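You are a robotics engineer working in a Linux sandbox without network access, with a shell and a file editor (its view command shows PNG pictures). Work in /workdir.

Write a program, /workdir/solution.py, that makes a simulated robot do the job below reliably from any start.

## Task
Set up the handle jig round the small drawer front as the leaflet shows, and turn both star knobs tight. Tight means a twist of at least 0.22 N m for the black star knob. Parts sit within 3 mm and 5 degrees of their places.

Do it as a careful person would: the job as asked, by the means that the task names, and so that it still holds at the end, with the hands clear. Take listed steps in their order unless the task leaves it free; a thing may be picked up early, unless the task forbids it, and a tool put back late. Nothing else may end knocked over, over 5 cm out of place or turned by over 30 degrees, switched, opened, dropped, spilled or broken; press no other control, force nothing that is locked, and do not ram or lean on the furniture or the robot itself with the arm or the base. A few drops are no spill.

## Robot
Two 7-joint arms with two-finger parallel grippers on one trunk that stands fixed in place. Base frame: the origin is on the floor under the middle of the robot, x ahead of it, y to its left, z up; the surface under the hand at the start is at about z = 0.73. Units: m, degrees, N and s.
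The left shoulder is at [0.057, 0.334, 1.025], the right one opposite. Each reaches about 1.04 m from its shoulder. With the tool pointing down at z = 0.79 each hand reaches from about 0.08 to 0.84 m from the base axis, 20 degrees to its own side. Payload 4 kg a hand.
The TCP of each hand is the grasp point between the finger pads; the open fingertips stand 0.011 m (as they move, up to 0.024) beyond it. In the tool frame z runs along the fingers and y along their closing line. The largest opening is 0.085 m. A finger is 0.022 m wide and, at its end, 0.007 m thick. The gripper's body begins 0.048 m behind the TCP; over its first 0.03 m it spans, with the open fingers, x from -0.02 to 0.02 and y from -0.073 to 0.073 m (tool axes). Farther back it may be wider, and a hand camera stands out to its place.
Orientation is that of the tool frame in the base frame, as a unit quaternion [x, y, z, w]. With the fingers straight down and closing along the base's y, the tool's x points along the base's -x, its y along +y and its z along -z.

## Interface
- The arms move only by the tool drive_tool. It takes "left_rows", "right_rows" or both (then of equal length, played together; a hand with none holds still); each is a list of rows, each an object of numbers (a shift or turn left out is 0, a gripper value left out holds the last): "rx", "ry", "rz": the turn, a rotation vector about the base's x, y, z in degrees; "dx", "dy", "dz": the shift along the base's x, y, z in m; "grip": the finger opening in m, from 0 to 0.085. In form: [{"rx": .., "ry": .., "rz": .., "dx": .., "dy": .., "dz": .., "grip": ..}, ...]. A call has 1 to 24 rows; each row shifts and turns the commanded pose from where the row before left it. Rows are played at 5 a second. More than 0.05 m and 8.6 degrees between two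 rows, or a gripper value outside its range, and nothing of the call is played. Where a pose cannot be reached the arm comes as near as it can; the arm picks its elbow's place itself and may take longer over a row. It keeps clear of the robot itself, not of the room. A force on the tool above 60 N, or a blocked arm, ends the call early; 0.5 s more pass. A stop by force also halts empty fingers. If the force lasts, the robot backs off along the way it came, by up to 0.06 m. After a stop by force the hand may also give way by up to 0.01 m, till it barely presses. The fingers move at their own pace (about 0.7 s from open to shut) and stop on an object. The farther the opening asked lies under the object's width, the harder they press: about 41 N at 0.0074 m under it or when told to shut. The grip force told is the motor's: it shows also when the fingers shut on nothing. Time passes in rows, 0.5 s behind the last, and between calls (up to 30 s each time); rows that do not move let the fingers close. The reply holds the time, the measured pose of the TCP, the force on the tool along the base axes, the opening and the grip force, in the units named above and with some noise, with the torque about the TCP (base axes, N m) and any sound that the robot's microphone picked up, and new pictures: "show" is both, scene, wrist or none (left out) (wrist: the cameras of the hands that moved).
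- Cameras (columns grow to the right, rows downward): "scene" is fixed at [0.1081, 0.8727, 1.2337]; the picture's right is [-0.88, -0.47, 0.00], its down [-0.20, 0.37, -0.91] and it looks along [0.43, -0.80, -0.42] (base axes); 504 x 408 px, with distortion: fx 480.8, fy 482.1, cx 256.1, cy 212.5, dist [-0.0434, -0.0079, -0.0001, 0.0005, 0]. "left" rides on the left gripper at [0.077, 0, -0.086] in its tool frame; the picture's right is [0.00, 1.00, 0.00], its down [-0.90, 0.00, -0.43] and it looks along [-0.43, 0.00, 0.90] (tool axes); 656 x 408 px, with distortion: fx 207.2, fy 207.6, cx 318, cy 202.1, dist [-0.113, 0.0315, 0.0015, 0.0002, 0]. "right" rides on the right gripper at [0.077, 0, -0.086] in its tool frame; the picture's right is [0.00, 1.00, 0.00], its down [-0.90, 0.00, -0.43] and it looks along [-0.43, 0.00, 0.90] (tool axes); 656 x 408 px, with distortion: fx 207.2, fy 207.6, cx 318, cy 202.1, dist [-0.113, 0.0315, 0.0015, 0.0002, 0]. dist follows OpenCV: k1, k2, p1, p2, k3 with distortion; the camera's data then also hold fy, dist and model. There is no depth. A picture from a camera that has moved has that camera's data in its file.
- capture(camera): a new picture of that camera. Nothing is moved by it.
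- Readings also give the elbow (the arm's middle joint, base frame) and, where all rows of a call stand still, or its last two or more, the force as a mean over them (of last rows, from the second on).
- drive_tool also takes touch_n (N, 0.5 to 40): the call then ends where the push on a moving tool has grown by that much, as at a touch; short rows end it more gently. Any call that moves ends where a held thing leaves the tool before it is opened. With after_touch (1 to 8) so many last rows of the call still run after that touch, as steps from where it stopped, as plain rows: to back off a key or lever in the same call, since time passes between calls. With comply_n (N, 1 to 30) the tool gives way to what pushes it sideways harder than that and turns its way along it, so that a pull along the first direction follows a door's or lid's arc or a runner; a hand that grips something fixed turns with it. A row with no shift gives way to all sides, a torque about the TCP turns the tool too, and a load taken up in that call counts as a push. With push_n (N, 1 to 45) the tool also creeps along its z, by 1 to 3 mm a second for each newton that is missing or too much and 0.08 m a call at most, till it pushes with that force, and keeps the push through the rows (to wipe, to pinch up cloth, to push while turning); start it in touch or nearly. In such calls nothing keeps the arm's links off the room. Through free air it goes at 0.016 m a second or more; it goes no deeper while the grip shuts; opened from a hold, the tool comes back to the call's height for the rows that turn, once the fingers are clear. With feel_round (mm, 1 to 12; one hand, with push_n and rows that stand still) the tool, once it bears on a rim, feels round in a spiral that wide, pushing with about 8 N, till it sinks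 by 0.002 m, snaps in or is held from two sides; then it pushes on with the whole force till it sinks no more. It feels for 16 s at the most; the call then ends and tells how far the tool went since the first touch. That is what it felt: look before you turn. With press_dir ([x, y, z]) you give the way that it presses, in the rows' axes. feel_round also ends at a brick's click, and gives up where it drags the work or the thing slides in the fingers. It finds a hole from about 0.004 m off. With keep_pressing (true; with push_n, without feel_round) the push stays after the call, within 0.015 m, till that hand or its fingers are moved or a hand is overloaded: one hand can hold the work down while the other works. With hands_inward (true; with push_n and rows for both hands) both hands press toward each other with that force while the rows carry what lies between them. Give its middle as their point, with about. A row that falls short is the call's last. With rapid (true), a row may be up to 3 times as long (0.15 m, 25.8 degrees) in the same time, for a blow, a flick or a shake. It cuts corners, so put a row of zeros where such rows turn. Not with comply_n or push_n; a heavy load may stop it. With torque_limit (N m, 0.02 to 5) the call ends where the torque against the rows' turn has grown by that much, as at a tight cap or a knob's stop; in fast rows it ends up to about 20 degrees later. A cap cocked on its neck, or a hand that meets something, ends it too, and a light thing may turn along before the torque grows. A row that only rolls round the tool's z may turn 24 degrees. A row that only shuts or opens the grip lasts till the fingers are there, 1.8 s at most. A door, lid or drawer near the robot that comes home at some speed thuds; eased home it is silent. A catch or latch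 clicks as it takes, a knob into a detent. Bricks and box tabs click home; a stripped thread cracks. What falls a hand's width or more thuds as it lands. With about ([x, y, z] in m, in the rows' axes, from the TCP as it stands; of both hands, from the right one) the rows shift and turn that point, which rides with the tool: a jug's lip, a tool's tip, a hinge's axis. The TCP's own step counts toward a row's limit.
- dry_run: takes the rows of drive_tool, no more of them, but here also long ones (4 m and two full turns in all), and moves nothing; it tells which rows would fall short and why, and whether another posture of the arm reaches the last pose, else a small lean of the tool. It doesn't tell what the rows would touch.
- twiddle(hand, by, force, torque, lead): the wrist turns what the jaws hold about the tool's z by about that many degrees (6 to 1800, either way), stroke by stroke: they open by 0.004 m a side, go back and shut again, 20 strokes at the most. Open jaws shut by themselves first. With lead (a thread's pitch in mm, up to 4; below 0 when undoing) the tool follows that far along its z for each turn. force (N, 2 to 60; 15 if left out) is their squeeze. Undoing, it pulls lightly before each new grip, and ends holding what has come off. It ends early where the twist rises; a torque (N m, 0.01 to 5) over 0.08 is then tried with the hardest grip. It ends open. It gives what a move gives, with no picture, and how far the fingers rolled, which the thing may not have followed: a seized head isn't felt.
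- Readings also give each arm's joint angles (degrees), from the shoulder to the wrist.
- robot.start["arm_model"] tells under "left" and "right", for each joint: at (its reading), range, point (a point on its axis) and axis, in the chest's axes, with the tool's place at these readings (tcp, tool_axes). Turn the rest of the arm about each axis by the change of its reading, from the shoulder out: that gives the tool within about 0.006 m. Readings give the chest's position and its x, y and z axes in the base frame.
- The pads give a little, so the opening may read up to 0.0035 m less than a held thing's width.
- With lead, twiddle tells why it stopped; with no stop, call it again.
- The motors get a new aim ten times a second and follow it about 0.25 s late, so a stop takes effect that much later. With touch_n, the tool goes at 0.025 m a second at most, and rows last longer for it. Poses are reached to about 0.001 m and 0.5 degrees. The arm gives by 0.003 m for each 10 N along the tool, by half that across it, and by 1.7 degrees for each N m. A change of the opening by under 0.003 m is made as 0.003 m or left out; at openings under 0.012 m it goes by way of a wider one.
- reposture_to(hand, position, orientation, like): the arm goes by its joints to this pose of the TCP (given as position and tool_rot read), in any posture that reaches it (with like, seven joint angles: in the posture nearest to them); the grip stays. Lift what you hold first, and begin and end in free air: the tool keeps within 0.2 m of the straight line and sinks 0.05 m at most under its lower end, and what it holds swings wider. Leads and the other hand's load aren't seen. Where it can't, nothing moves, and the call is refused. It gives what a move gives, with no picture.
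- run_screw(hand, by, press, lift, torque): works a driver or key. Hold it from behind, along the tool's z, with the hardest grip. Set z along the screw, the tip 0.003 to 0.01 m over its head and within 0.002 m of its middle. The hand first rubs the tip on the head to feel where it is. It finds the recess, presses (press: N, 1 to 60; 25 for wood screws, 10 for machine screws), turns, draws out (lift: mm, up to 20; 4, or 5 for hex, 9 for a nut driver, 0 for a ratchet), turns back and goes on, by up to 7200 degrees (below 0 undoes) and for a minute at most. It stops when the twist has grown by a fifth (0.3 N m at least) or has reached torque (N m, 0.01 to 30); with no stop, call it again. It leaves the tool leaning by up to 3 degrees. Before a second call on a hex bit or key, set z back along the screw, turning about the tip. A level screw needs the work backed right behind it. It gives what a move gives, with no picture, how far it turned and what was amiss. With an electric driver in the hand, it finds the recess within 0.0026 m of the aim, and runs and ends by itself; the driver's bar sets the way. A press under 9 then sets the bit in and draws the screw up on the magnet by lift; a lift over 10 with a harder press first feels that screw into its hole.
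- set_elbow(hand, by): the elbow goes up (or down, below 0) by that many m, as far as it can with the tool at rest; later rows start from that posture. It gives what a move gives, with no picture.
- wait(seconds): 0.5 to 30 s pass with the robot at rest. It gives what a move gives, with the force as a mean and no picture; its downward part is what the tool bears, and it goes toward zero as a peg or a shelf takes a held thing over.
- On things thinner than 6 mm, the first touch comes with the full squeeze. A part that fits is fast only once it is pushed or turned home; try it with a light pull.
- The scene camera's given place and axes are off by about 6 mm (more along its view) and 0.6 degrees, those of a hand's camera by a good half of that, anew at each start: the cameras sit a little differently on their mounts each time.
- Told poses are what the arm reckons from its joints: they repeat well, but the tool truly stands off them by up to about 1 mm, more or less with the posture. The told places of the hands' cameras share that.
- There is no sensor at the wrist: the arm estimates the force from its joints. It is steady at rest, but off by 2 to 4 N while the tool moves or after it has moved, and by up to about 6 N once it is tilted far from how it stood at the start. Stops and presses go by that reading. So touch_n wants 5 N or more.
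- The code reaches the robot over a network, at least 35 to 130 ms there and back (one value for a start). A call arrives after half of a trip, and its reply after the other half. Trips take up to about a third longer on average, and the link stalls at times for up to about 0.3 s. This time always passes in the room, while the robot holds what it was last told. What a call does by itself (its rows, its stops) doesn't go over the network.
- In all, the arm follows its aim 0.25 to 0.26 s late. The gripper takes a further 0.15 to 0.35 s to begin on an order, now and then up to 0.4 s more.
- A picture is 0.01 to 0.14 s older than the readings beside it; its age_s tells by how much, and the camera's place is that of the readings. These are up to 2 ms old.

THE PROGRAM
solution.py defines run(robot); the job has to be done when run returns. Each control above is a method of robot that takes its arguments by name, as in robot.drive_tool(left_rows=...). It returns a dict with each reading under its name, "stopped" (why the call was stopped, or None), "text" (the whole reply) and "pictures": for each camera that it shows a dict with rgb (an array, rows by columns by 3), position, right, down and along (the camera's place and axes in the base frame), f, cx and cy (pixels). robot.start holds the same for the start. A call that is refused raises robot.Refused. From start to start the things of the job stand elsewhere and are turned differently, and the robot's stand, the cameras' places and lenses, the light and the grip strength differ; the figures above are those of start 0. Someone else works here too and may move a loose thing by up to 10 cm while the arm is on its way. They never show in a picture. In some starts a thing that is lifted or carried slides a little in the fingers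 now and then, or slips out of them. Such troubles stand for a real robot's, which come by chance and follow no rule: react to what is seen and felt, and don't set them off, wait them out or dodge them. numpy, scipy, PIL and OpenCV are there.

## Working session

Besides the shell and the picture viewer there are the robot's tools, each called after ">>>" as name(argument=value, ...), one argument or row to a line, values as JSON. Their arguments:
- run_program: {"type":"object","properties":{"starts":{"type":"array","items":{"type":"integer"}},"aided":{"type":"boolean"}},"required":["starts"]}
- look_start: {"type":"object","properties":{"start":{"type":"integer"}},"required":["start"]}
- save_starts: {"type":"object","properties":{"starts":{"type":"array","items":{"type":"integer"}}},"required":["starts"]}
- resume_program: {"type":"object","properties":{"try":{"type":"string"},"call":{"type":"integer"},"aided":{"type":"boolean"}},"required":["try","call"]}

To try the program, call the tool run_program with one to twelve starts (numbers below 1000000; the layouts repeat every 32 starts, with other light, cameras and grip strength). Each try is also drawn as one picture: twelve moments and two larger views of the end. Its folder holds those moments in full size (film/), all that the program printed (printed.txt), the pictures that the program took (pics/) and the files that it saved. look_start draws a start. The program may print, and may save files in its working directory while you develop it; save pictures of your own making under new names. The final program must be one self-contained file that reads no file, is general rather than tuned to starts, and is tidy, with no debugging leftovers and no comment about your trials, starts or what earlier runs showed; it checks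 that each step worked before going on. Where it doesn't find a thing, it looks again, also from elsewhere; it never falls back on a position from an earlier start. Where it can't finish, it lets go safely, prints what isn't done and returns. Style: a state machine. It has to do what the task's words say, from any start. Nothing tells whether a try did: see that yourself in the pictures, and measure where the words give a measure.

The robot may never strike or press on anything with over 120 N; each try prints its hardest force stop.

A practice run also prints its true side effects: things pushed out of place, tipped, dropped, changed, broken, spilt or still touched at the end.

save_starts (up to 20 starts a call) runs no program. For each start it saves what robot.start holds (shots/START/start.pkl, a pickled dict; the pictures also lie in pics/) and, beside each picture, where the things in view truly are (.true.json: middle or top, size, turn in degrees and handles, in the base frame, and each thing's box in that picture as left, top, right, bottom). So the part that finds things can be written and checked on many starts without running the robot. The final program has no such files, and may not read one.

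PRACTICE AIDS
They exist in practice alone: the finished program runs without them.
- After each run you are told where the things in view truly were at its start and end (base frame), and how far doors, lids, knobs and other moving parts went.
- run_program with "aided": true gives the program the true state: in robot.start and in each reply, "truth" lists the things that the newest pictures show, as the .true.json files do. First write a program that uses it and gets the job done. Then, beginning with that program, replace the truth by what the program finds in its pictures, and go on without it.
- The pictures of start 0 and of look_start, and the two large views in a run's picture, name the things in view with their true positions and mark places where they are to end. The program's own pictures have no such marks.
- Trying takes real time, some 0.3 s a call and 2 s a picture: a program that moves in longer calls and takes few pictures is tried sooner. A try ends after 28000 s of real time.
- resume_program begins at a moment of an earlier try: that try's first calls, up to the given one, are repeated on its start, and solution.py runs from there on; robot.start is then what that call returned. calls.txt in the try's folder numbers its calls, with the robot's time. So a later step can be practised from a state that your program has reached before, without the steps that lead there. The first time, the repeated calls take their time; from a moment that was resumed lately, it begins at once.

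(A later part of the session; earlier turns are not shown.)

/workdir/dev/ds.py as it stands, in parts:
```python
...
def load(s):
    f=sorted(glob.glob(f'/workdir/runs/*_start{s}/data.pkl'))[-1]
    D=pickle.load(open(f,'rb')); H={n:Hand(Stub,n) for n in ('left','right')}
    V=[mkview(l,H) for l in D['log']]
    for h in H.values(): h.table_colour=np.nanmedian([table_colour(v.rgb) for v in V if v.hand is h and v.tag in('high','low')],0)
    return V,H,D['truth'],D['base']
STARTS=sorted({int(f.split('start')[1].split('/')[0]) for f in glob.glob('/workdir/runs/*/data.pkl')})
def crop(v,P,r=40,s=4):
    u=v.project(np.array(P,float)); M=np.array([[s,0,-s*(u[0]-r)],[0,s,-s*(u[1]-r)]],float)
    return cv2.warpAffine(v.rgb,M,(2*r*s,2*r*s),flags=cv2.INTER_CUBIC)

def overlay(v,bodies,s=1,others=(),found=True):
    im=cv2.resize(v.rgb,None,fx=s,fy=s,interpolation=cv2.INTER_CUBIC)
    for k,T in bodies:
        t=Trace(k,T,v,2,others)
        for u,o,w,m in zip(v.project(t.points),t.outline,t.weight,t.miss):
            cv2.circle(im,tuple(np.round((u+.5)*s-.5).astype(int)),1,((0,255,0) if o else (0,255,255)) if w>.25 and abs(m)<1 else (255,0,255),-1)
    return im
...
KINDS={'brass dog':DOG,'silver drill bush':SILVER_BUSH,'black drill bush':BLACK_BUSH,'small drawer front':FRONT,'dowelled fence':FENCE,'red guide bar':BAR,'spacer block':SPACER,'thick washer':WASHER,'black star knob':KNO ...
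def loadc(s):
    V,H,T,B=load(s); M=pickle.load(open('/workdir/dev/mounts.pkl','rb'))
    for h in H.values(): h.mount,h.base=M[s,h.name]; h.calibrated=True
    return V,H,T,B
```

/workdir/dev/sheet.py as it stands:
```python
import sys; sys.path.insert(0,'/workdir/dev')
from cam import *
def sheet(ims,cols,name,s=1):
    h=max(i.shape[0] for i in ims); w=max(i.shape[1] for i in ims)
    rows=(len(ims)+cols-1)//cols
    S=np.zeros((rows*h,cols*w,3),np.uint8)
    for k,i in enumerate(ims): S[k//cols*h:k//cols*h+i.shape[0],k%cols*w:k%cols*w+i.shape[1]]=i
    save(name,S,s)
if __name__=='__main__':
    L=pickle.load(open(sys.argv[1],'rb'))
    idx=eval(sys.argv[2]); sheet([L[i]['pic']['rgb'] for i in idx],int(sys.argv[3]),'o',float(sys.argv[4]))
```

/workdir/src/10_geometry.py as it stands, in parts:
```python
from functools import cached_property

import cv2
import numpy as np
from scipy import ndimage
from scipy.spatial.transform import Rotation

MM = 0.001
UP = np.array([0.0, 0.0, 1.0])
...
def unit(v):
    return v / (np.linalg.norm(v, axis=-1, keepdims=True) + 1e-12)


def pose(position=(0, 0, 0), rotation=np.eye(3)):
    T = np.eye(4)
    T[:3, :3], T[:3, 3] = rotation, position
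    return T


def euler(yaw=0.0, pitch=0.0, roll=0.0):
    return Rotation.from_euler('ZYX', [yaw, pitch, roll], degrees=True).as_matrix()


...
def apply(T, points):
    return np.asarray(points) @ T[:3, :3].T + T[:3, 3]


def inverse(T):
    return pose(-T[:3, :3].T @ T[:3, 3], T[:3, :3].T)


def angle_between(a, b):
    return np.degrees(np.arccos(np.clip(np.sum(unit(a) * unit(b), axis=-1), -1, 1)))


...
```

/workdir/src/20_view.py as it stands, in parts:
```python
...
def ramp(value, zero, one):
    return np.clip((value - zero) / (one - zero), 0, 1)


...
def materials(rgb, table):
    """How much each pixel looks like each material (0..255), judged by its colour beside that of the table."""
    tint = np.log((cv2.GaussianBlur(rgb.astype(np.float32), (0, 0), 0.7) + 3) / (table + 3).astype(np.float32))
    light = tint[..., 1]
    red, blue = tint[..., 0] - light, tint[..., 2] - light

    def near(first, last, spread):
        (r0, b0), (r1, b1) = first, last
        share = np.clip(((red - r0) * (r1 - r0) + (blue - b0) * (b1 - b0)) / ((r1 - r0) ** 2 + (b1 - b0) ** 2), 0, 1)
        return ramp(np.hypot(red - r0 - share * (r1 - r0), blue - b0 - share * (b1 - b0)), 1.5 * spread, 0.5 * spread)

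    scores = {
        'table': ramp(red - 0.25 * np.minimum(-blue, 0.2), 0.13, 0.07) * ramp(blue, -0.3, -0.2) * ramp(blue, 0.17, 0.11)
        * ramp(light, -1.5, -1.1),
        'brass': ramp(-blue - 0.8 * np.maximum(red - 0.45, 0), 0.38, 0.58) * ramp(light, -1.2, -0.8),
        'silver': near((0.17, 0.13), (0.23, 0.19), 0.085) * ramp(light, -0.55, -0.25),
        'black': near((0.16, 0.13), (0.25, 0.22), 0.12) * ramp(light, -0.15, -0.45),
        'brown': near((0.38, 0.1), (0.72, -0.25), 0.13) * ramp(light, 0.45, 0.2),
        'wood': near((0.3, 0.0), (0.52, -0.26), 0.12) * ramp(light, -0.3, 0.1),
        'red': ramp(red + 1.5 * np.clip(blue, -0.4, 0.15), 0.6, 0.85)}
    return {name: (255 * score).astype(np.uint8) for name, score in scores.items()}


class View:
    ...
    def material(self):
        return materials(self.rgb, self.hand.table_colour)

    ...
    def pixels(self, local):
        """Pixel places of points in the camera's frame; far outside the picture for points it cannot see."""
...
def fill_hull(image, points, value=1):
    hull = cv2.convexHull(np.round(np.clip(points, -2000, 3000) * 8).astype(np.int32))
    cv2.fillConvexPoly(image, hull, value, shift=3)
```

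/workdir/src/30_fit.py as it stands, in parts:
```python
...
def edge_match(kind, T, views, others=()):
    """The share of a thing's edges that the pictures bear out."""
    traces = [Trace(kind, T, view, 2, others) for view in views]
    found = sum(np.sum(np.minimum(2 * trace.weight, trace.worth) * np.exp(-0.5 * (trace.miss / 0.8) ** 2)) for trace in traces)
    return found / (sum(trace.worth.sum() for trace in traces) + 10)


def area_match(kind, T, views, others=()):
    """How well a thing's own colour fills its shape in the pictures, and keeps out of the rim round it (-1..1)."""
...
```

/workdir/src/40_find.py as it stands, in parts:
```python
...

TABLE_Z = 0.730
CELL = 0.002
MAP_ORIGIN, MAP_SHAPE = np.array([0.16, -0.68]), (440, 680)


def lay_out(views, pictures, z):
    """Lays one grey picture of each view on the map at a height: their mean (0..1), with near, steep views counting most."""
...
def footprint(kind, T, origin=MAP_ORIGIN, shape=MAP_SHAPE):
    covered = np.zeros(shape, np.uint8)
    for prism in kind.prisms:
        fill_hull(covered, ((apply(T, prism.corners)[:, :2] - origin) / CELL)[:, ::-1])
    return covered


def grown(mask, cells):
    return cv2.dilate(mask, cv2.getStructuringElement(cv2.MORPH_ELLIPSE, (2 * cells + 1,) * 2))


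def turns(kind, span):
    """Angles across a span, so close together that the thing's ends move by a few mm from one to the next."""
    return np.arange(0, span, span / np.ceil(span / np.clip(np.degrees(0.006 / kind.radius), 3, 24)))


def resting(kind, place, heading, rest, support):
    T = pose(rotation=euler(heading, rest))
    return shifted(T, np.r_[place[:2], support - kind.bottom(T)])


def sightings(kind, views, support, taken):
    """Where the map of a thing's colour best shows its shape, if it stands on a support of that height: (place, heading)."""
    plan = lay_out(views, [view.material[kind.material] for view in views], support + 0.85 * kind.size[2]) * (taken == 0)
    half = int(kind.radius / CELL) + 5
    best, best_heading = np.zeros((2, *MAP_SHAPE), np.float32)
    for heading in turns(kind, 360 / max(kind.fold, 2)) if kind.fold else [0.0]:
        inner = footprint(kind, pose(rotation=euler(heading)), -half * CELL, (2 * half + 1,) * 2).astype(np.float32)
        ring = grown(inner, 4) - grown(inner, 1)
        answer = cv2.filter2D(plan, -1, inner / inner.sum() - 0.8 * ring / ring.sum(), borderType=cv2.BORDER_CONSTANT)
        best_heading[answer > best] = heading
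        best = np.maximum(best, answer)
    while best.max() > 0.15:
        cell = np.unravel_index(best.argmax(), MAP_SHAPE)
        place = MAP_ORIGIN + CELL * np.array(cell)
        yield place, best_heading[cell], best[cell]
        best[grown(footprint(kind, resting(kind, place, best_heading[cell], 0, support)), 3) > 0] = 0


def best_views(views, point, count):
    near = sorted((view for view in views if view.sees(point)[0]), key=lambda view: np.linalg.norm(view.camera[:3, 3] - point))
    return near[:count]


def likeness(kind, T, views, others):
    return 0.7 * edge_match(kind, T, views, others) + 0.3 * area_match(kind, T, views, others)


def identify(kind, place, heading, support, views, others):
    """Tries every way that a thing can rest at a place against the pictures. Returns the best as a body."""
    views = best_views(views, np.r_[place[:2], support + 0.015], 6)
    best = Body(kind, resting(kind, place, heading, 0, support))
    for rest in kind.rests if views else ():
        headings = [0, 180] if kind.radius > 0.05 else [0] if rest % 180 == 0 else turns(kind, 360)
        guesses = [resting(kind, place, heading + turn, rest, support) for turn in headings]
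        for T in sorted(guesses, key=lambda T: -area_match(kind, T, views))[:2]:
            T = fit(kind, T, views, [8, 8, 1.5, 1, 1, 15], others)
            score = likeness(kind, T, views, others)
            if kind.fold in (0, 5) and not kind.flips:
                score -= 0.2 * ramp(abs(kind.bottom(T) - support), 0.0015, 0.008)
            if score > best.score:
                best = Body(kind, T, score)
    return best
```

```bash
cd /workdir && cat > src/15_kit.py <<'EOF'


# ---------------------------------------------------------------------------------------------- the kit (sizes in mm)

def circle(radius, x=0.0, y=0.0, lobes=0, swell=0.0, corners=32):
    turn = np.arange(corners) * 2 * np.pi / corners
    return (radius + swell * np.cos(lobes * turn))[:, None] * np.c_[-np.sin(turn), np.cos(turn)] + [x, y]


def rectangle(width, length):
    return np.array([[1, -1], [1, 1], [-1, 1], [-1, -1]]) * [width / 2, length / 2]


class Prism:
    """An outline drawn out along z: its corners, its bounding planes and points along its edges."""

    def __init__(self, outline, bottom, top, bevel=0.0, hole=False):
        outline, bottom, top, bevel = np.asarray(outline) * MM, bottom * MM, top * MM, bevel * MM
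        ring = np.c_[outline, np.zeros(len(outline))]
        self.corners = np.vstack([ring + bottom * UP, ring + top * UP])
        sides = np.roll(ring, -1, axis=0) - ring
        outward = unit(np.cross(sides, UP))
        self.planes = np.vstack([outward, UP, -UP])
        self.offsets = (self.corners @ self.planes.T).max(axis=0)
        outward = -outward if hole else outward
        edges = []
        for index, (corner, side, normal) in enumerate(zip(ring, sides, outward)):
            count = int(np.clip(np.linalg.norm(side) / 0.003, 1, 24))
            for share in (np.arange(count) + 0.5) / count:
                for level, face in ((top, UP), (bottom, -UP)):
                    point = corner + share * side + level * UP - 0.3 * bevel * (face + normal)
                    edges.append(np.r_[point, unit(side), face, normal, hole])
            if not hole:
                for level in np.arange(bottom + 0.002, top - 0.0015, 0.0025):
                    edges.append(np.r_[corner + level * UP, UP, outward[index - 1], normal, hole])
        self.edges = np.array(edges)

    def crossing(self, eye, points):
        """Where the lines from an eye through points enter it, as shares of the way; inf if they miss it."""
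        rate = (points - eye) @ self.planes.T
        share = (self.offsets - 0.0002 - self.planes @ eye) / np.where(np.abs(rate) < 1e-12, 1e-12, rate)
        enter = np.where(rate < 0, share, -np.inf).max(axis=1)
        return np.where(enter < np.where(rate >= 0, share, np.inf).min(axis=1), enter, np.inf)


class Kind:
    """A sort of thing. Its frame lies in its middle, z up as it sits in the jig, y along its length.

    rests: the angles about y at which it can lie still; fold: its symmetry about z (0 if round);
    flips: whether it is the same upside down; depth: how far below its top the fingertips take it;
    drop: from how far above its seat it may be let go.
    """

    def __init__(self, name, material, prisms, holes=(), rests=(0,), fold=0, flips=False, depth=0.0, drop=0.0):
        self.name, self.material, self.prisms = name, material, prisms
        self.rests, self.fold, self.flips, self.depth, self.drop = rests, fold, flips, depth * MM, drop * MM
        self.corners = np.vstack([prism.corners for prism in prisms])
        self.size = np.ptp(self.corners, axis=0)
        self.radius = np.linalg.norm(self.corners, axis=1).max()
        self.long = self.size[1] > 0.1
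        self.across = np.eye(3)[0 if self.long else 1]
        self.width = self.size @ self.across
        self.edges = np.vstack([prism.edges for prism in (*prisms, *holes)])
        self.edge_owner = np.concatenate([np.full(len(prism.edges), n) for n, prism in enumerate((*prisms, *holes))])

    def bottom(self, T):
        return apply(T, self.corners)[:, 2].min()

    def twins(self, T):
        """The poses that look the same as this one."""
        if self.fold == 0:
            upward = UP @ T[:3, :3]
            T = T @ pose(rotation=euler(np.degrees(np.arctan2(upward[1], upward[0]))))
        count = self.fold or 24
        return np.array([T @ pose(rotation=euler(360 * n / count, over)) for n in range(count) for over in (0, 180)[:1 + self.flips]])


def bore(radius, half_height, x=0.0, y=0.0):
    return Prism(circle(radius, x, y, corners=16), -half_height, half_height, hole=True)


def bush(name, material, bore_radius):
    return Kind(name, material, [Prism(circle(10.2), -0.5, 11.5, 0.5), Prism(circle(6.6), -11.5, -0.5, 0.5)],
                [bore(bore_radius, 11.5)], rests=(0, 180, 90), depth=9.5)


DOG_HOLES = [(38.5, -54.5), (38.5, 54.5), (0, -95.5), (0, 95.5)]
FENCE_X, DOWELS, STUDS, BUSH_PITCH = -38.5, (-45, 45), (-125, 125), 32

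BASE = Kind('base', 'wood', [Prism(rectangle(144, 300), -12, 12)],
            [bore(8.9, 12, x, y) for x, y in DOG_HOLES] + [bore(5.9, 12, FENCE_X, y) for y in DOWELS]
            + [bore(3.5, 12, x, y) for x in (-56, 56) for y in (-135, 135)], fold=1)
RACK = Kind('rack', 'wood', [Prism(rectangle(110, 265), -12, 12)], fold=2)
STUD = Kind('stud', 'silver', [Prism(circle(4), -21.5, 21.5)])
DOG = Kind('brass dog', 'brass', [Prism(circle(10), 1.2, 16.8, 1.2), Prism(circle(7.6), -16.8, 1.2, 1)],
           rests=(0, 180, 83), depth=12.5)
FENCE = Kind('fence', 'wood', [Prism(rectangle(20, 140), -2.5, 15.5)]
             + [Prism(circle(4.7, 0, y, corners=16), -15.5, -2.5, 1) for y in DOWELS], rests=(0, 180, 90), fold=2, depth=13)
FRONT = Kind('drawer front', 'wood', [Prism(rectangle(56, 170), -9, 9)], rests=(0, 90), fold=2, flips=True, depth=6, drop=8)
SPACER = Kind('spacer block', 'brown', [Prism(rectangle(32, 32), -9.5, 9.5, 1)], [bore(4.7, 9.5)],
              rests=(0, 90), fold=4, flips=True, depth=14)
BAR = Kind('guide bar', 'red', [Prism(rectangle(40, 290), -6, 6, 1)],
           [bore(4.5, 6, 0, y) for y in STUDS] + [bore(7.4, 6, 0, n * BUSH_PITCH) for n in range(-2, 3)], fold=2, depth=10, drop=3)
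BLACK_BUSH = bush('black bush', 'black', 4)
SILVER_BUSH = bush('silver bush', 'silver', 2.3)
WASHER = Kind('washer', 'silver', [Prism(circle(12), -2, 2, 0.5)], [bore(4.8, 2)], flips=True, depth=5, drop=6)
KNOB = Kind('star knob', 'black', [Prism(circle(18.5, lobes=5, swell=1.7, corners=40), -3, 10.5, 1.5), Prism(circle(9.3), -10.5, -3)],
            [bore(4.3, 10.5)], rests=(0, 180, 90), fold=5, depth=13)


class Body:
    """A thing in the room, and how well the pictures bore it out."""

    def __init__(self, kind, T, score=0.0):
        self.kind, self.T, self.score = kind, T, score

    @property
    def position(self):
        return self.T[:3, 3]


class Slot:
    """A place in the jig: the leaflet's step, the thing's middle in the base's frame, and how far it slides in."""

    def __init__(self, step, kind, place, travel):
        self.step, self.kind, self.local, self.travel = step, kind, pose(np.array(place) * MM), travel * MM
        self.body = None


def leaflet():
    return ([Slot(2, DOG, (x, y, 10.8), 18) for x, y in DOG_HOLES]
            + [Slot(3, FENCE, (FENCE_X, 0, 14.5), 13), Slot(4, FRONT, (0, 0, 21), 18)]
            + [Slot(5, SPACER, (0, y, 21.5), 43) for y in STUDS] + [Slot(6, BAR, (0, 0, 37), 24)]
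            + [Slot(7, SILVER_BUSH if n else BLACK_BUSH, (0, n * BUSH_PITCH, 43.5), 11) for n in (0, -2, 2)]
            + [Slot(8, WASHER, (0, y, 45), 12) for y in STUDS] + [Slot(9, KNOB, (0, y, 64.1), 1.4) for y in STUDS])
EOF
cat >> src/40_find.py <<'EOF'


def unexplained(view, bodies):
    """255 where a picture shows neither the table, nor deep shadow, nor one of these bodies."""
    known = np.zeros(view.rgb.shape[:2], np.uint8)
    for body in bodies:
        for prism in body.kind.prisms:
            corners = apply(inverse(view.camera) @ body.T, prism.corners)
            if corners[:, 2].min() > 0.01:
                fill_hull(known, view.pixels(corners), 255)
    return 255 - np.maximum(np.maximum(grown(known, 3), view.material['table']), view.material['shadow'])


def ground_map(views, bodies):
    """How high the things other than these bodies may stand on the table: the lowest level seen to be empty."""
    empty = [255 - unexplained(view, bodies) for view in views]
    height = np.full(MAP_SHAPE, TALL, np.float32)
    for z in TABLE_Z + np.array([90, 70, 54, 42, 32, 24, 18, 12, 4]) * MM:
        height[lay_out(views, empty, z) > 0.35] = z if z > TABLE_Z + 0.005 else TABLE_Z
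    height = cv2.morphologyEx(height, cv2.MORPH_OPEN, np.ones((3, 3)))
    before_the_table = np.cumsum(height == TABLE_Z, axis=0) < 5
    height[before_the_table & (np.arange(MAP_SHAPE[0]) < 60)[:, None]] = TABLE_Z
    return height
EOF
python - <<'EOF'
p='/workdir/src/40_find.py'; s=open(p).read()
s=s.replace("TABLE_Z = 0.730\n","TABLE_Z, TALL = 0.730, 1.5\n").replace("kind.radius > 0.05","kind.long")
open(p,'w').write(s)
p='/workdir/src/20_view.py'; s=open(p).read()
s=s.replace("""        'brass':""","""        'shadow': ramp(light, -0.9, -1.2) * ramp(red, 0.3, 0.2),
        'brass':""")
open(p,'w').write(s)
EOF
cat > dev/gm.py <<'EOF'
exec(open('/workdir/dev/ds.py').read())
DET=pickle.load(open('/workdir/dev/det.pkl','rb'))
ALL={k.name:k for k in (BASE,RACK,BAR,FRONT,FENCE,KNOB,SPACER,DOG,WASHER,SILVER_BUSH,BLACK_BUSH)}
ims=[]; G={}
for s in STARTS:
    V,H,TT,B=loadc(s); vs=[v for v in V if v.tag in('low','high','cal')]
    bodies=[Body(ALL[n],T@pose(rotation=euler(-90)) if n=='star knob' else T) for n,T in DET[s]]
    bodies+=[Body(STUD,bodies[0].T@pose([0,y*MM,.0335])) for y in STUDS]
    g=ground_map(vs,bodies); G[s]=(g,[(b.kind.name,b.T) for b in bodies])
    im=cv2.applyColorMap((np.clip((g-TABLE_Z)/.1,0,1)*255).astype(np.uint8),cv2.COLORMAP_TURBO)[:,:,::-1].copy()
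    for b in bodies:
        f=footprint(b.kind,b.T); im[(grown(f,1)>f)]=255
    ims.append(im[::-1,::-1])
pickle.dump(G,open('/workdir/dev/ground.pkl','wb'))
sheet(ims,3,'o',.72)
EOF
time python dev/gm.py
```

```text
real	0m23.952s
user	0m25.223s
sys	0m2.175s
```

View /workdir/v/o.png

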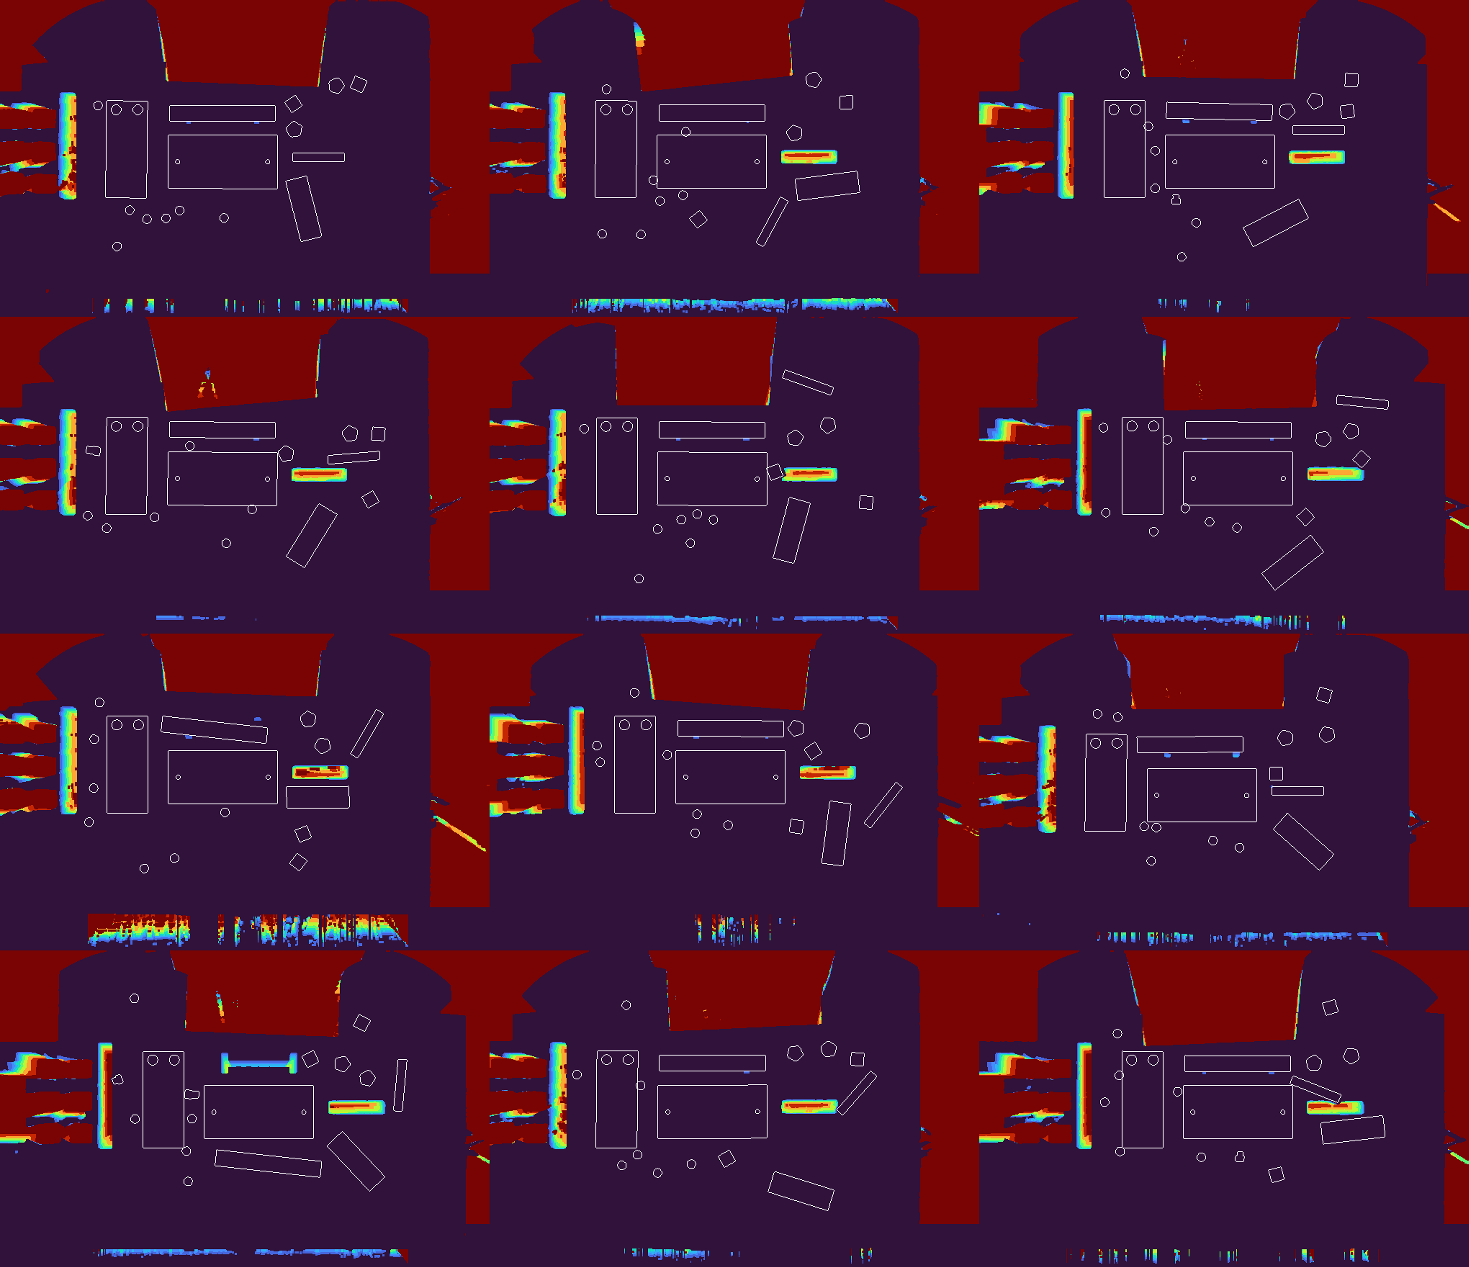

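```bash
cd /workdir && python - <<'EOF'
exec(open('/workdir/dev/ds.py').read())
ims=[]
for s in (0,5,20):
    V,H,TT,B=loadc(s); P=np.r_[B+[.013,-.27],.745]
    vs=best_views(V,P,12)
    for v in (vs[0],vs[5],vs[11]): ims.append(crop(v,P,110,2))
sheet(ims,3,'o')
EOF
```

```text
(no output)
```

View /workdir/v/o.png

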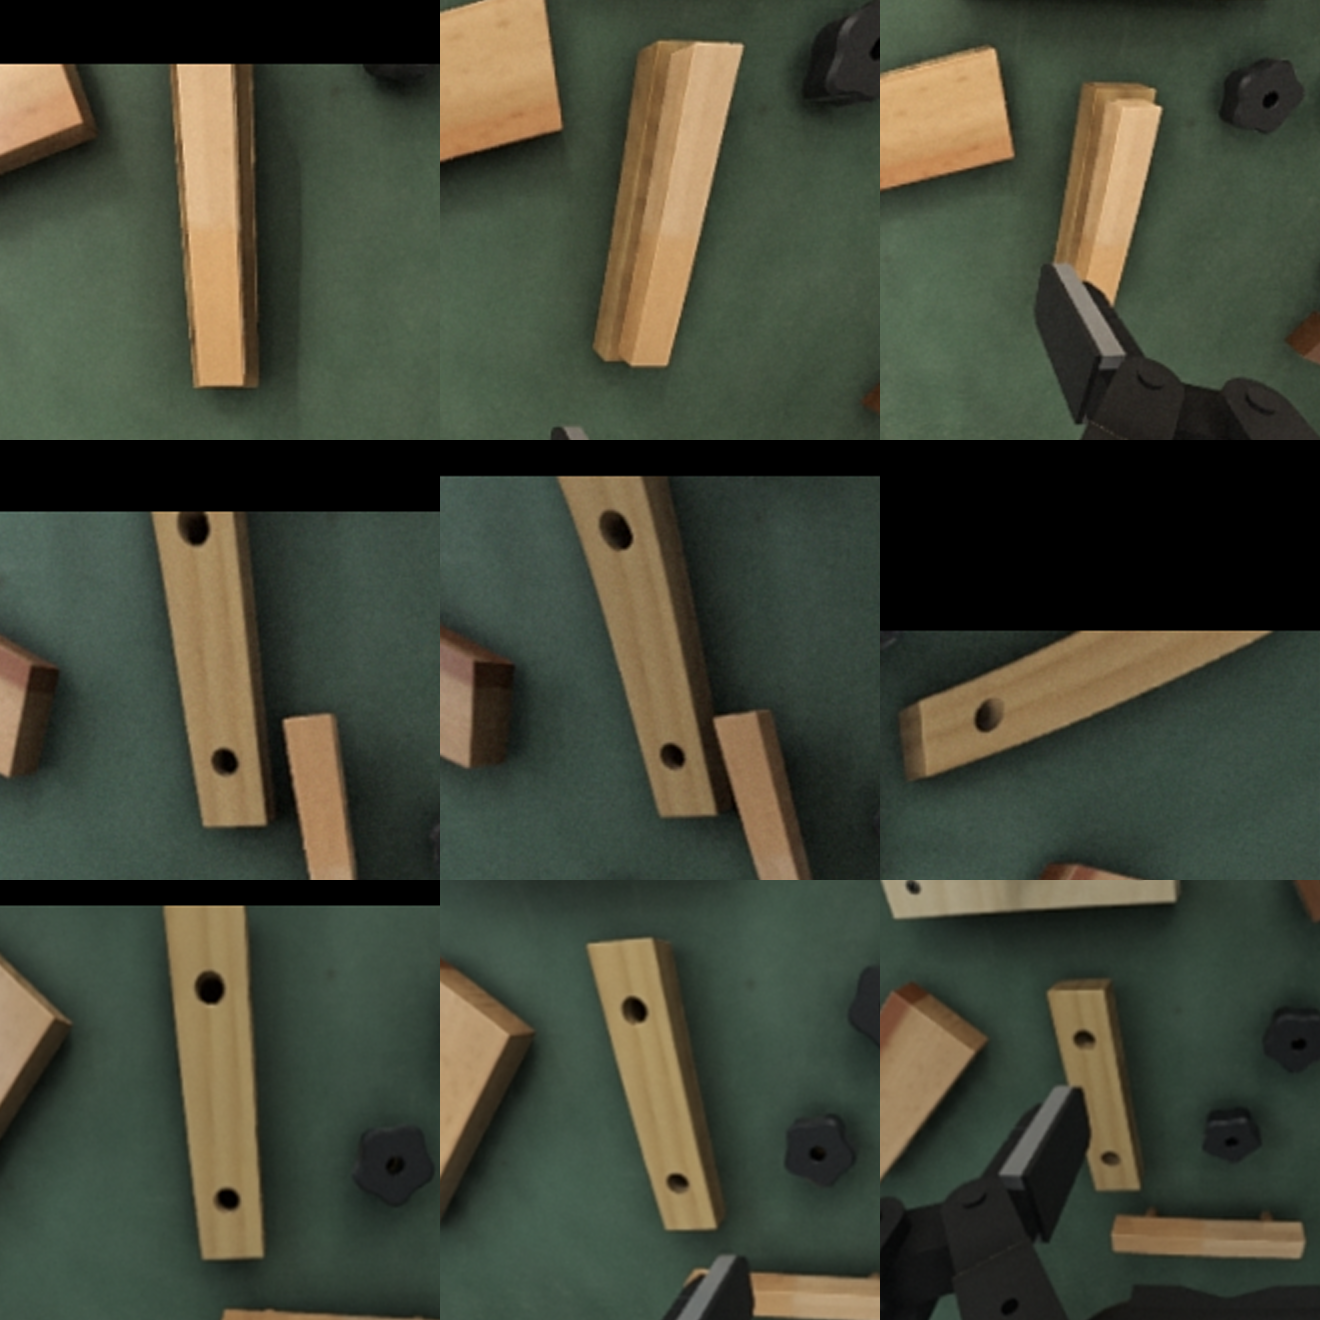

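```bash
cd /workdir && python - <<'EOF'
p='src/15_kit.py'; s=open(p).read()
s=s.replace("RACK = Kind('rack', 'wood', [Prism(rectangle(110, 265), -12, 12)], fold=2)\n","RACK = Kind('rack', 'beech', [Prism(rectangle(110, 265), -12, 12)], fold=2)\nSTAND = Kind('fence stand', 'wood', [Prism(rectangle(30, 150), -8.5, 8.5)], fold=2)\n")
s=s.replace("Kind('fence', 'wood'","Kind('fence', 'beech'").replace("Kind('drawer front', 'wood'","Kind('drawer front', 'beech'")
open(p,'w').write(s)
p='src/20_view.py'; s=open(p).read()
s=s.replace("""    return {name: (255""","""    scores['beech'] = scores['wood'] * ramp(red - 0.5 * blue, 0.33, 0.45)
    return {name: (255""")
open(p,'w').write(s)
p='src/40_find.py'; s=open(p).read()
a=s.index("def sightings"); b=s.index("def best_views")
s=s[:a]+'''def sightings(kind, views, support, taken):
    """Where the map of a thing's colour best shows its shape, if it stands on a support of that height: rough poses."""
    plan = lay_out(views, [view.material[kind.material] for view in views], support + 0.85 * kind.size[2]) * (taken == 0)
    half = int(kind.radius / CELL) + 5
    best, best_heading = np.zeros((2, *MAP_SHAPE), np.float32)
    for heading in turns(kind, 360 / max(kind.fold, 2)) if kind.fold else [0.0]:
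        inner = footprint(kind, pose(rotation=euler(heading)), -half * CELL, (2 * half + 1,) * 2).astype(np.float32)
        ring = grown(inner, 4) - grown(inner, 1)
        answer = cv2.filter2D(plan, -1, inner / inner.sum() - 0.8 * ring / ring.sum(), borderType=cv2.BORDER_CONSTANT)
        best_heading[answer > best] = heading
        best = np.maximum(best, answer)
    while best.max() > 0.12:
        cell = np.unravel_index(best.argmax(), MAP_SHAPE)
        T = resting(kind, MAP_ORIGIN + CELL * np.array(cell), best_heading[cell], 0, support)
        best[grown(footprint(kind, T), 3) > 0] = 0
        yield T


'''+s[b:]
a=s.index("def identify"); b=s.index("def unexplained")
s=s[:a]+'''def identify(kind, rough, views, others):
    """Tries every way that a thing can rest at a place against the pictures. Returns the best as a body."""
    place, heading, support = rough[:3, 3], np.degrees(np.arctan2(rough[1, 0], rough[0, 0])), kind.bottom(rough)
    views, best = best_views(views, place, 6), Body(kind, rough)
    for rest in kind.rests if views else ():
        ways = [0, 180] if kind.long else [0] if rest % 180 == 0 else turns(kind, 360)
        guesses = [resting(kind, place, heading + turn, rest, support) for turn in ways]
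        for T in sorted(guesses, key=lambda T: -area_match(kind, T, views))[:2]:
            T = fit(kind, T, views, [8, 8, 1.5, 1, 1, 15], others)
            score = likeness(kind, T, views, others)
            if len(kind.rests) > 2 and not kind.long:
                score -= 0.2 * ramp(abs(kind.bottom(T) - support), 0.0015, 0.008)
            if score > best.score:
                best = Body(kind, T, score)
    return best


def overlap(body, other):
    """Whether the core of one body lies inside another."""
    core = apply(inverse(other.T) @ body.T, np.outer([-0.3, 0, 0.3], [0, body.kind.size[1], 0]) + 0.1 * body.kind.size[2] * UP)
    return any(np.all(core @ prism.planes.T < prism.offsets, axis=1).any() for prism in other.kind.prisms)


def search(kind, count, views, known, open_table):
    """Finds up to so many things of a kind, on the table or on other things, besides those that are known."""
    taken = np.zeros(MAP_SHAPE, np.uint8)
    for body in known:
        if body.kind.material == kind.material:
            taken |= grown(footprint(body.kind, body.T), 1)
    candidates, found = [], []
    for support in {WASHER: (34, 0, 24, 42, 55), BAR: (6, 24, 42, 55)}.get(kind, (0, 24, 12, 42, 55)):
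        if sum(body.score > 0.55 for body in found) == count:
            break
        tried = 0
        for rough in islice(sightings(kind, views, TABLE_Z + support * MM, taken), 40):
            inner = footprint(kind, rough)
            if tried < count + 2 and open_table[grown(inner, 7) > grown(inner, 3)].mean() > 0.3:
                candidates.append(identify(kind, rough, views, known))
                tried += 1
        found = []
        for body in sorted(candidates, key=lambda body: -body.score):
            if body.score > 0.42 and len(found) < count and not any(overlap(body, other) for other in known + found):
                found.append(body)
    return found


'''+s[b:]
a=s.index("def unexplained")
s=s[:a]+'''def explained(view, bodies):
    """255 where a picture shows the table, deep shadow or one of these bodies."""
    known = np.zeros(view.rgb.shape[:2], np.uint8)
    for body in bodies:
        for prism in body.kind.prisms:
            corners = apply(inverse(view.camera) @ body.T, prism.corners)
            if corners[:, 2].min() > 0.01:
                fill_hull(known, view.pixels(corners), 255)
    return np.maximum(np.maximum(grown(known, 3), view.material['table']), view.material['shadow'])


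def open_table(views, bodies):
    """Where nothing but these bodies stands on the table."""
    return lay_out(views, [explained(view, bodies) for view in views], TABLE_Z + 0.004) > 0.35


def ground_map(views, bodies):
    """How high the things other than these bodies may stand on the table: the lowest level seen to be empty."""
    empty = [explained(view, bodies) for view in views]
    height = np.full(MAP_SHAPE, TALL, np.float32)
    for z in TABLE_Z + np.array([100, 80, 66, 54, 44, 36, 28, 20, 12]) * MM:
        height[lay_out(views, empty, z) > 0.22] = z
    height[open_table(views, bodies)] = TABLE_Z
    height = cv2.morphologyEx(height, cv2.MORPH_OPEN, np.ones((3, 3)))
    height[:ROBOT_SIDE] = TABLE_Z
    return height
'''
s=s.replace("np.array([0.16, -0.68]), (440, 680)\n","np.array([0.16, -0.68]), (440, 680)\nROBOT_SIDE = 56\n")
s=s.replace("def search(kind, count, views, known, open_table)","def search(kind, count, views, known, clearing)").replace("open_table[grown","clearing[grown")
open(p,'w').write(s)
p='src/10_geometry.py'; s=open(p).read()
s=s.replace("from functools import cached_property\n","from functools import cached_property\nfrom itertools import islice, product\n").replace("from scipy import ndimage\n","")
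open(p,'w').write(s)
EOF
cat > src/45_bench.py <<'EOF'


# ---------------------------------------------------------------------------------------------- what is known of the bench

class Bench:
    """The base with what sits in it, the fixtures, the loose parts and the height of everything else."""

    def __init__(self, base):
        self.base, self.slots = base, leaflet()
        self.fixtures, self.loose = [], []
        self.ground = np.full(MAP_SHAPE, TABLE_Z, np.float32)

    def jig(self):
        studs = [Body(STUD, self.base.T @ pose([0, y * MM, 0.0335])) for y in STUDS]
        return [self.base] + studs + [Body(slot.kind, self.base.T @ slot.seen) for slot in self.slots if slot.seen is not None]

    def bodies(self, without=None):
        return [body for body in self.jig() + self.fixtures + self.loose if body is not without]

    def open_slots(self):
        """The empty places of the leaflet's next step."""
        empty = [slot for slot in self.slots if slot.seen is None]
        return [slot for slot in empty if slot.step == empty[0].step]

    def survey(self, views):
        """Finds the fixtures and every part that is not yet in the jig."""
        self.loose = []
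        for group in ((RACK, BAR, FRONT, FENCE, STAND), (KNOB, SPACER, DOG, WASHER, SILVER_BUSH, BLACK_BUSH)):
            clearing = open_table(views, self.bodies())
            for kind in group:
                if kind in (RACK, STAND):
                    missing = int(not any(body.kind is kind for body in self.fixtures))
                    self.fixtures += search(kind, missing, views, self.bodies(), clearing)
                else:
                    missing = sum(slot.kind is kind and slot.seen is None for slot in self.slots)
                    self.loose += search(kind, missing, views, self.bodies(), clearing)
        self.ground = ground_map(views, self.bodies())

    def take(self, body):
        """Forgets a part that has been picked up; whatever it stood on stays."""
        self.loose.remove(body)
        covered = footprint(body.kind, body.T) > 0
        if body.kind.bottom(body.T) > TABLE_Z + 0.007:
            self.ground[covered] = np.maximum(self.ground[covered], body.kind.bottom(body.T))

    def relief(self, without=None):
        height = cv2.resize(self.ground, None, fx=2, fy=2, interpolation=cv2.INTER_NEAREST)
        shapes = [apply(body.T, prism.corners) for body in self.bodies(without) for prism in body.kind.prisms]
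        drawn = np.zeros_like(height)
        for corners in sorted(shapes, key=lambda corners: corners[:, 2].max()):
            fill_hull(drawn, ((corners[:, :2] - MAP_ORIGIN) / MM + 0.5)[:, ::-1], corners[:, 2].max())
        return Relief(np.maximum(height, drawn))


class Relief:
    """The height of everything on the table, mm by mm, and the same spread sideways by 3, 6 and 12 mm."""

    def __init__(self, height):
        self.maps = [height]
        for cells in (3, 3, 6):
            self.maps.append(grown(self.maps[-1], cells))

    def intrusion(self, poses, points):
        """How deep points that ride with each pose sink into each of the maps at most: [pose, map]."""
        world = np.einsum('nij,pj->npi', poses[:, :3, :3], points, optimize=True) + poses[:, None, :3, 3]
        x, y = (np.clip((world[..., n] - MAP_ORIGIN[n]) / MM + 1, 0, self.maps[0].shape[n] - 1).astype(int) for n in (0, 1))
        return np.stack([(height[x, y] - world[..., 2]).max(axis=1) for height in self.maps], axis=1)

    def free_spots(self, radius, count):
        """The roomiest places on the table that both hands reach well."""
        room = cv2.distanceTransform((self.maps[0] < TABLE_Z + 0.002).astype(np.uint8), cv2.DIST_L2, 5) * MM
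        x, y = (MAP_ORIGIN[n] + MM * index for n, index in enumerate(np.indices(room.shape, sparse=True)))
        merit = np.minimum(room, radius + 0.07) - 0.1 * np.hypot(x - 0.42, y)
        merit[(room < radius + 0.015) | (x < 0.31 + radius) | (x > 0.55) | (np.abs(y) > 0.25)] = -1
        spots = []
        while len(spots) < count and merit.max() > -1:
            spots.append(MAP_ORIGIN + MM * np.array(np.unravel_index(merit.argmax(), merit.shape)))
            merit[np.hypot(x - spots[-1][0], y - spots[-1][1]) < 0.05] = -1
        return spots
EOF
python - <<'EOF'
p='/workdir/src/15_kit.py'; s=open(p).read()
s=s.replace("        self.body = None\n","        self.seen = None\n")
s=s.replace('''"""A place in the jig: the leaflet's step, the thing's middle in the base's frame, and how far it slides in."""''','''"""A place in the jig: the leaflet's step, the thing's pose in the base's frame, and how far it slides in.

    seen is the pose, also in the base's frame, in which the thing has been seen to sit there.
    """''')
open(p,'w').write(s)
EOF
cat > dev/sv.py <<'EOF'
exec(open('/workdir/dev/ds.py').read())
ims=[]; G={}
for s in eval(sys.argv[1]):
    V,H,TT,B=loadc(s); vs=[v for v in V if v.tag in('low','high','cal')]; t0=time.time()
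    base=search(BASE,1,vs,[],open_table(vs,[]))[0]
    bench=Bench(base); bench.survey(vs); out=[]
    for b in [base]+bench.fixtures+bench.loose:
        k=b.kind; tr=[t for t in TT if KINDS.get(t['name']) is k and np.linalg.norm(b.position-t['centre'])<0.005]
        tilt=angle_between(b.T[:3,2],UP)
        ok='' if k in(BASE,RACK,STAND) else ('' if tr and (abs(tr[0]['tilt']-tilt)<10 or k.flips and abs(tr[0]['tilt']+tilt-180)<10) else '???' if tr else 'XXX')
        out.append(f"{k.name[:2]}{b.score*100:.0f}{ok}")
    print(s,len(out),' '.join(out),round(time.time()-t0),[round(b.kind.bottom(b.T)*1e3-730,1) for b in bench.fixtures])
    g=bench.ground
    pickle.dump((g,[(b.kind.name,b.T) for b in [base]+bench.fixtures+bench.loose]),open(f'/workdir/dev/bench{s}.pkl','wb'))
EOF
(python dev/sv.py 'STARTS[:6]' & python dev/sv.py 'STARTS[6:]'; wait)
```

```text
14 19 ba87 ra65 fe66 gu70 dr77 fe75 st82 st82 sp82 sp72 br73 br72 br72 br69 wa80 wa80 si85 si82 bl59 13 [np.float64(-0.4), np.float64(1.0)]
18 19 ba87 ra65 fe67 gu70 dr78 fe86 st85 st84 sp81 sp80 br72 br71 br71 br63 wa80 wa77 si90 si88 bl56 13 [np.float64(-2.4), np.float64(-0.0)]
19 19 ba85 ra63 fe52 gu70 dr81 fe63 st82 st81 sp81 sp73 br75 br72 br71 br69 wa73 wa68 si88 si80 bl60 17 [np.float64(-6.5), np.float64(0.7)]
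20 19 ba85 ra71 fe69 gu68 dr78 fe84 st86 st86 sp80 sp70 br77 br75 br68 br46 wa82 wa82 si89 si58 bl74 19 [np.float64(-0.1), np.float64(0.1)]
27 19 ba76 ra60 fe65 gu65 dr78 fe81 st82 st74 sp73 sp68 br69 br66 br63 br61 wa82 wa75 si81 si73 bl63 13 [np.float64(-4.5), np.float64(0.2)]
31 19 ba86 ra69 fe66 gu70 dr75 fe76 st86 st85 sp79 sp76 br74 br73 br69 br68 wa82 wa79 si90 si88 bl73 14 [np.float64(-1.4), np.float64(0.3)]
0 19 ba83 ra61 fe52 gu68 dr76 fe58 st87 st74 sp82 sp79 br70 br69 br63 br43XXX wa84 wa79 si88 si87 bl79 23 [np.float64(-4.7), np.float64(1.2)]
2 19 ba83 ra61 fe68 gu72 dr74 fe81 st87 st84 sp78 sp70 br76 br76 br70 br65 wa82 wa77 si88 si77 bl63 12 [np.float64(-4.7), np.float64(0.8)]
4 19 ba86 ra61 fe67 gu67 dr75 fe86 st86 st85 sp85 sp81 br73 br73 br73 br63 wa83 wa81 si89 si55 bl62 14 [np.float64(-6.3), np.float64(0.8)]
5 18 ba75 ra61 fe69 gu56 dr76 fe81 st76 st73 sp75 sp75 br73 br63 br56 wa79 wa63 si82 si80 bl63 21 [np.float64(-5.6), np.float64(1.9)]
11 19 ba76 ra58 fe62 gu61 dr80 fe69 st83 st81 sp82 sp79 br72 br71 br70 br64 wa84 wa84 si86 si80 bl73 14 [np.float64(-5.5), np.float64(1.6)]
12 19 ba87 ra68 fe69 gu68 dr75 fe80 st88 st88 sp80 sp74 br75 br68 br65 br60 wa81 wa81 si86 si85 bl62 13 [np.float64(-0.7), np.float64(0.3)]
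```

```bash
cd /workdir && cat >> dev/ds.py <<'EOF'
ALL={k.name:k for k in (BASE,RACK,STAND,BAR,FRONT,FENCE,KNOB,SPACER,DOG,WASHER,SILVER_BUSH,BLACK_BUSH)}
def loadbench(s):
    g,bs=pickle.load(open(f'/workdir/dev/bench{s}.pkl','rb')); bs=[Body(ALL[n],T) for n,T in bs]
    b=Bench(bs[0]); b.ground=g; b.fixtures=[x for x in bs[1:] if x.kind in(RACK,STAND)]; b.loose=[x for x in bs[1:] if x.kind not in(RACK,STAND)]; return b
EOF
python - <<'EOF'
exec(open('/workdir/dev/ds.py').read())
ims=[]
V,H,TT,B=loadc(5); b=loadbench(5); r=b.fixtures[0]; vs=[v for v in V if v.tag in('low','high','cal')]
for v in best_views(vs,r.position,6)[:3]: ims.append(overlay(v,[(RACK,r.T)],1))
c=open_table(vs,[x for x in b.bodies() if x.kind.long]); ims.append(np.dstack([c[::-1,::-1][:408,:656]*255]*3).astype(np.uint8))
sheet(ims,2,'o')
EOF
```

```text
(no output)
```

View /workdir/v/o.png

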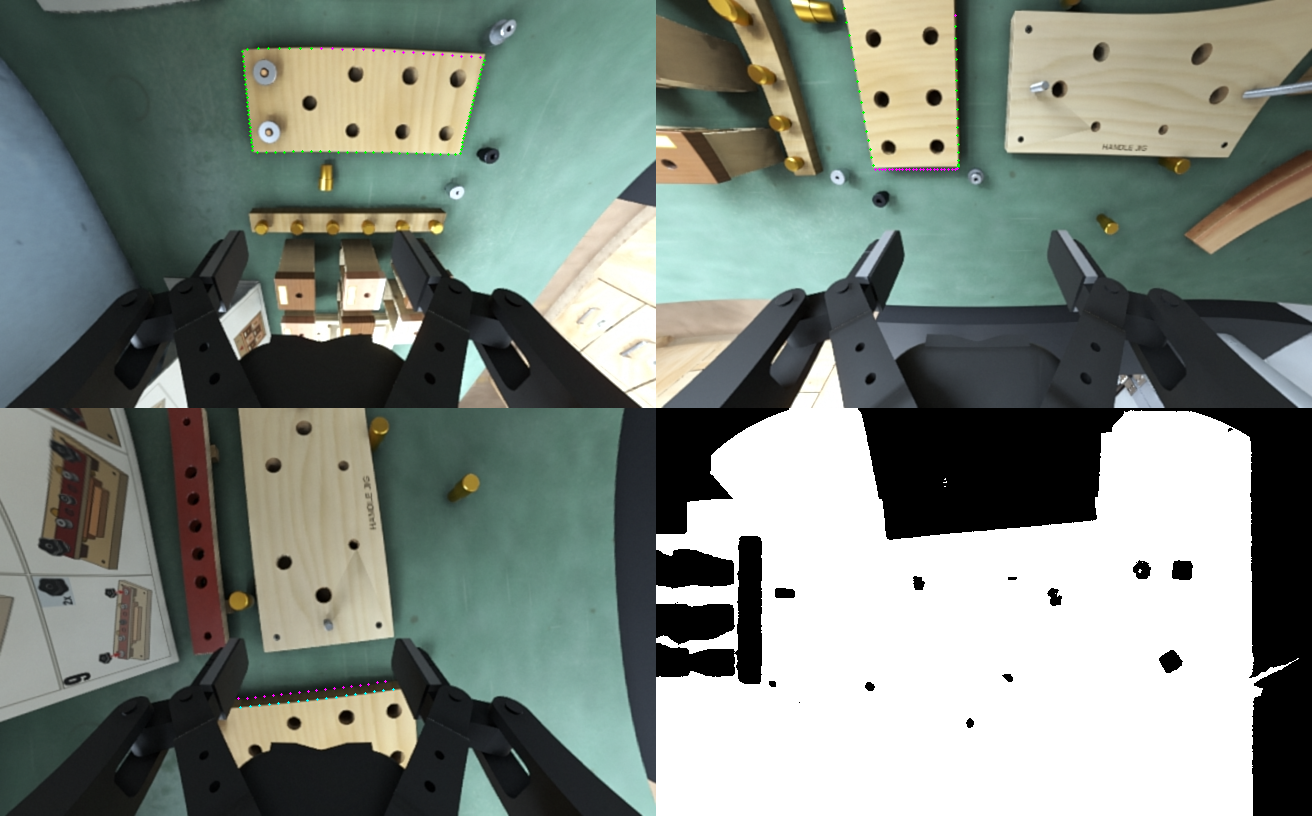

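```bash
cd /workdir && python - <<'EOF'
exec(open('/workdir/dev/ds.py').read())
for s in (0,5):
    V,H,TT,B=loadc(s); b=loadbench(s); vs=[v for v in V if v.tag in('low','high','cal')]
    known=[x for x in b.bodies() if x.kind is not DOG]; c=open_table(vs,[x for x in b.bodies() if x.kind.long])
    for rough in islice(sightings(DOG,vs,TABLE_Z,np.zeros(MAP_SHAPE)),13):
        inner=footprint(DOG,rough); x=identify(DOG,rough,vs,known)
        print(s,rough[:2,3],round(c[grown(inner,7)>grown(inner,3)].mean(),2),round(x.score,2),x.position,round(angle_between(x.T[:3,2],UP)))
for w,l,h in ((110,265,24),(110,260,30),(106,260,30),(108,260,28),(104,256,32)):
    k=Kind('r','wood',[Prism(rectangle(w,l),-h/2,h/2)]); o=[]
    for s in (0,5,20):
        V,H,TT,B=loadc(s); b=loadbench(s); T=b.fixtures[0].T.copy(); T[2,3]=TABLE_Z+h/2; vs=best_views(V,T[:3,3],20)
        T=fit(k,T,vs,[8,8,.5,.2,.2,3],b.loose+[b.base]); o+=[round(edge_match(k,T,vs,b.loose+[b.base]),2),round(k.bottom(T)*1e3-730,1)]
    print(w,l,h,np.array(o))
EOF
```

```text
0 [0.744 0.406] 0.97 0.7 [0.746  0.4065 0.7468] 2
0 [0.708 0.488] 0.08 0.41 [0.7085 0.4869 0.7501] 178
0 [0.658 0.488] 0.36 0.43 [0.6582 0.4866 0.7501] 178
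0 [0.758 0.488] 0.08 0.36 [0.7585 0.4866 0.7503] 178
0 [0.56  0.488] 1.0 0.51 [0.559  0.4887 0.7466] 0
0 [0.356 0.354] 0.96 0.7 [0.354  0.3541 0.7474] 2
0 [0.608 0.488] 1.0 0.56 [0.6091 0.4868 0.75  ] 179
0 [0.434 0.216] 1.0 0.63 [0.4327 0.2176 0.7477] 0
0 [0.434 0.056] 1.0 0.58 [0.4333 0.0565 0.7471] 1
0 [0.51  0.486] 1.0 0.45 [0.5097 0.4879 0.7469] 0
5 [ 0.506 -0.022] 0.99 0.73 [ 0.504  -0.0215  0.7467] 1
5 [0.76  0.486] 0.17 0.42 [0.76   0.4865 0.75  ] 178
5 [0.41 0.05] 1.0 0.63 [0.4096 0.0506 0.747 ] 1
5 [0.71  0.488] 0.08 0.38 [0.7101 0.4867 0.7468] 1
5 [0.658 0.486] 0.15 0.39 [0.6591 0.487  0.7497] 179
5 [0.608 0.488] 0.12 0.37 [0.6092 0.4865 0.7504] 179
5 [0.68  0.152] 0.9 0.56 [0.6797 0.1517 0.7477] 1
5 [0.51  0.486] 0.21 0.35 [0.5098 0.4873 0.7474] 0
5 [0.558 0.486] 0.14 0.3 [0.5604 0.4898 0.7468] 2
5 [0.67  0.408] 0.84 0.3 [0.6698 0.4087 0.7394] 83
5 [0.662 0.424] 0.83 0.37 [0.6637 0.4195 0.7393] 83
5 [0.668 0.14 ] 0.82 0.17 [0.6722 0.1423 0.7371] 83
5 [0.428 0.05 ] 0.89 0.14 [0.4231 0.0511 0.7371] 83Traceback (most recent call last):
  File "<stdin>", line 12, in <module>
  File "/workdir/src/30_fit.py", line 100, in fit
    jacobian = np.vstack([trace.jacobian(T) for trace in traces])
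    return _nx.concatenate(arrs, 0, dtype=dtype, casting=casting)
           ~~~~~~~~~~~~~~~^^^^^^^^^^^^^^^^^^^^^^^^^^^^^^^^^^^^^^^
ValueError: need at least one array to concatenate
```

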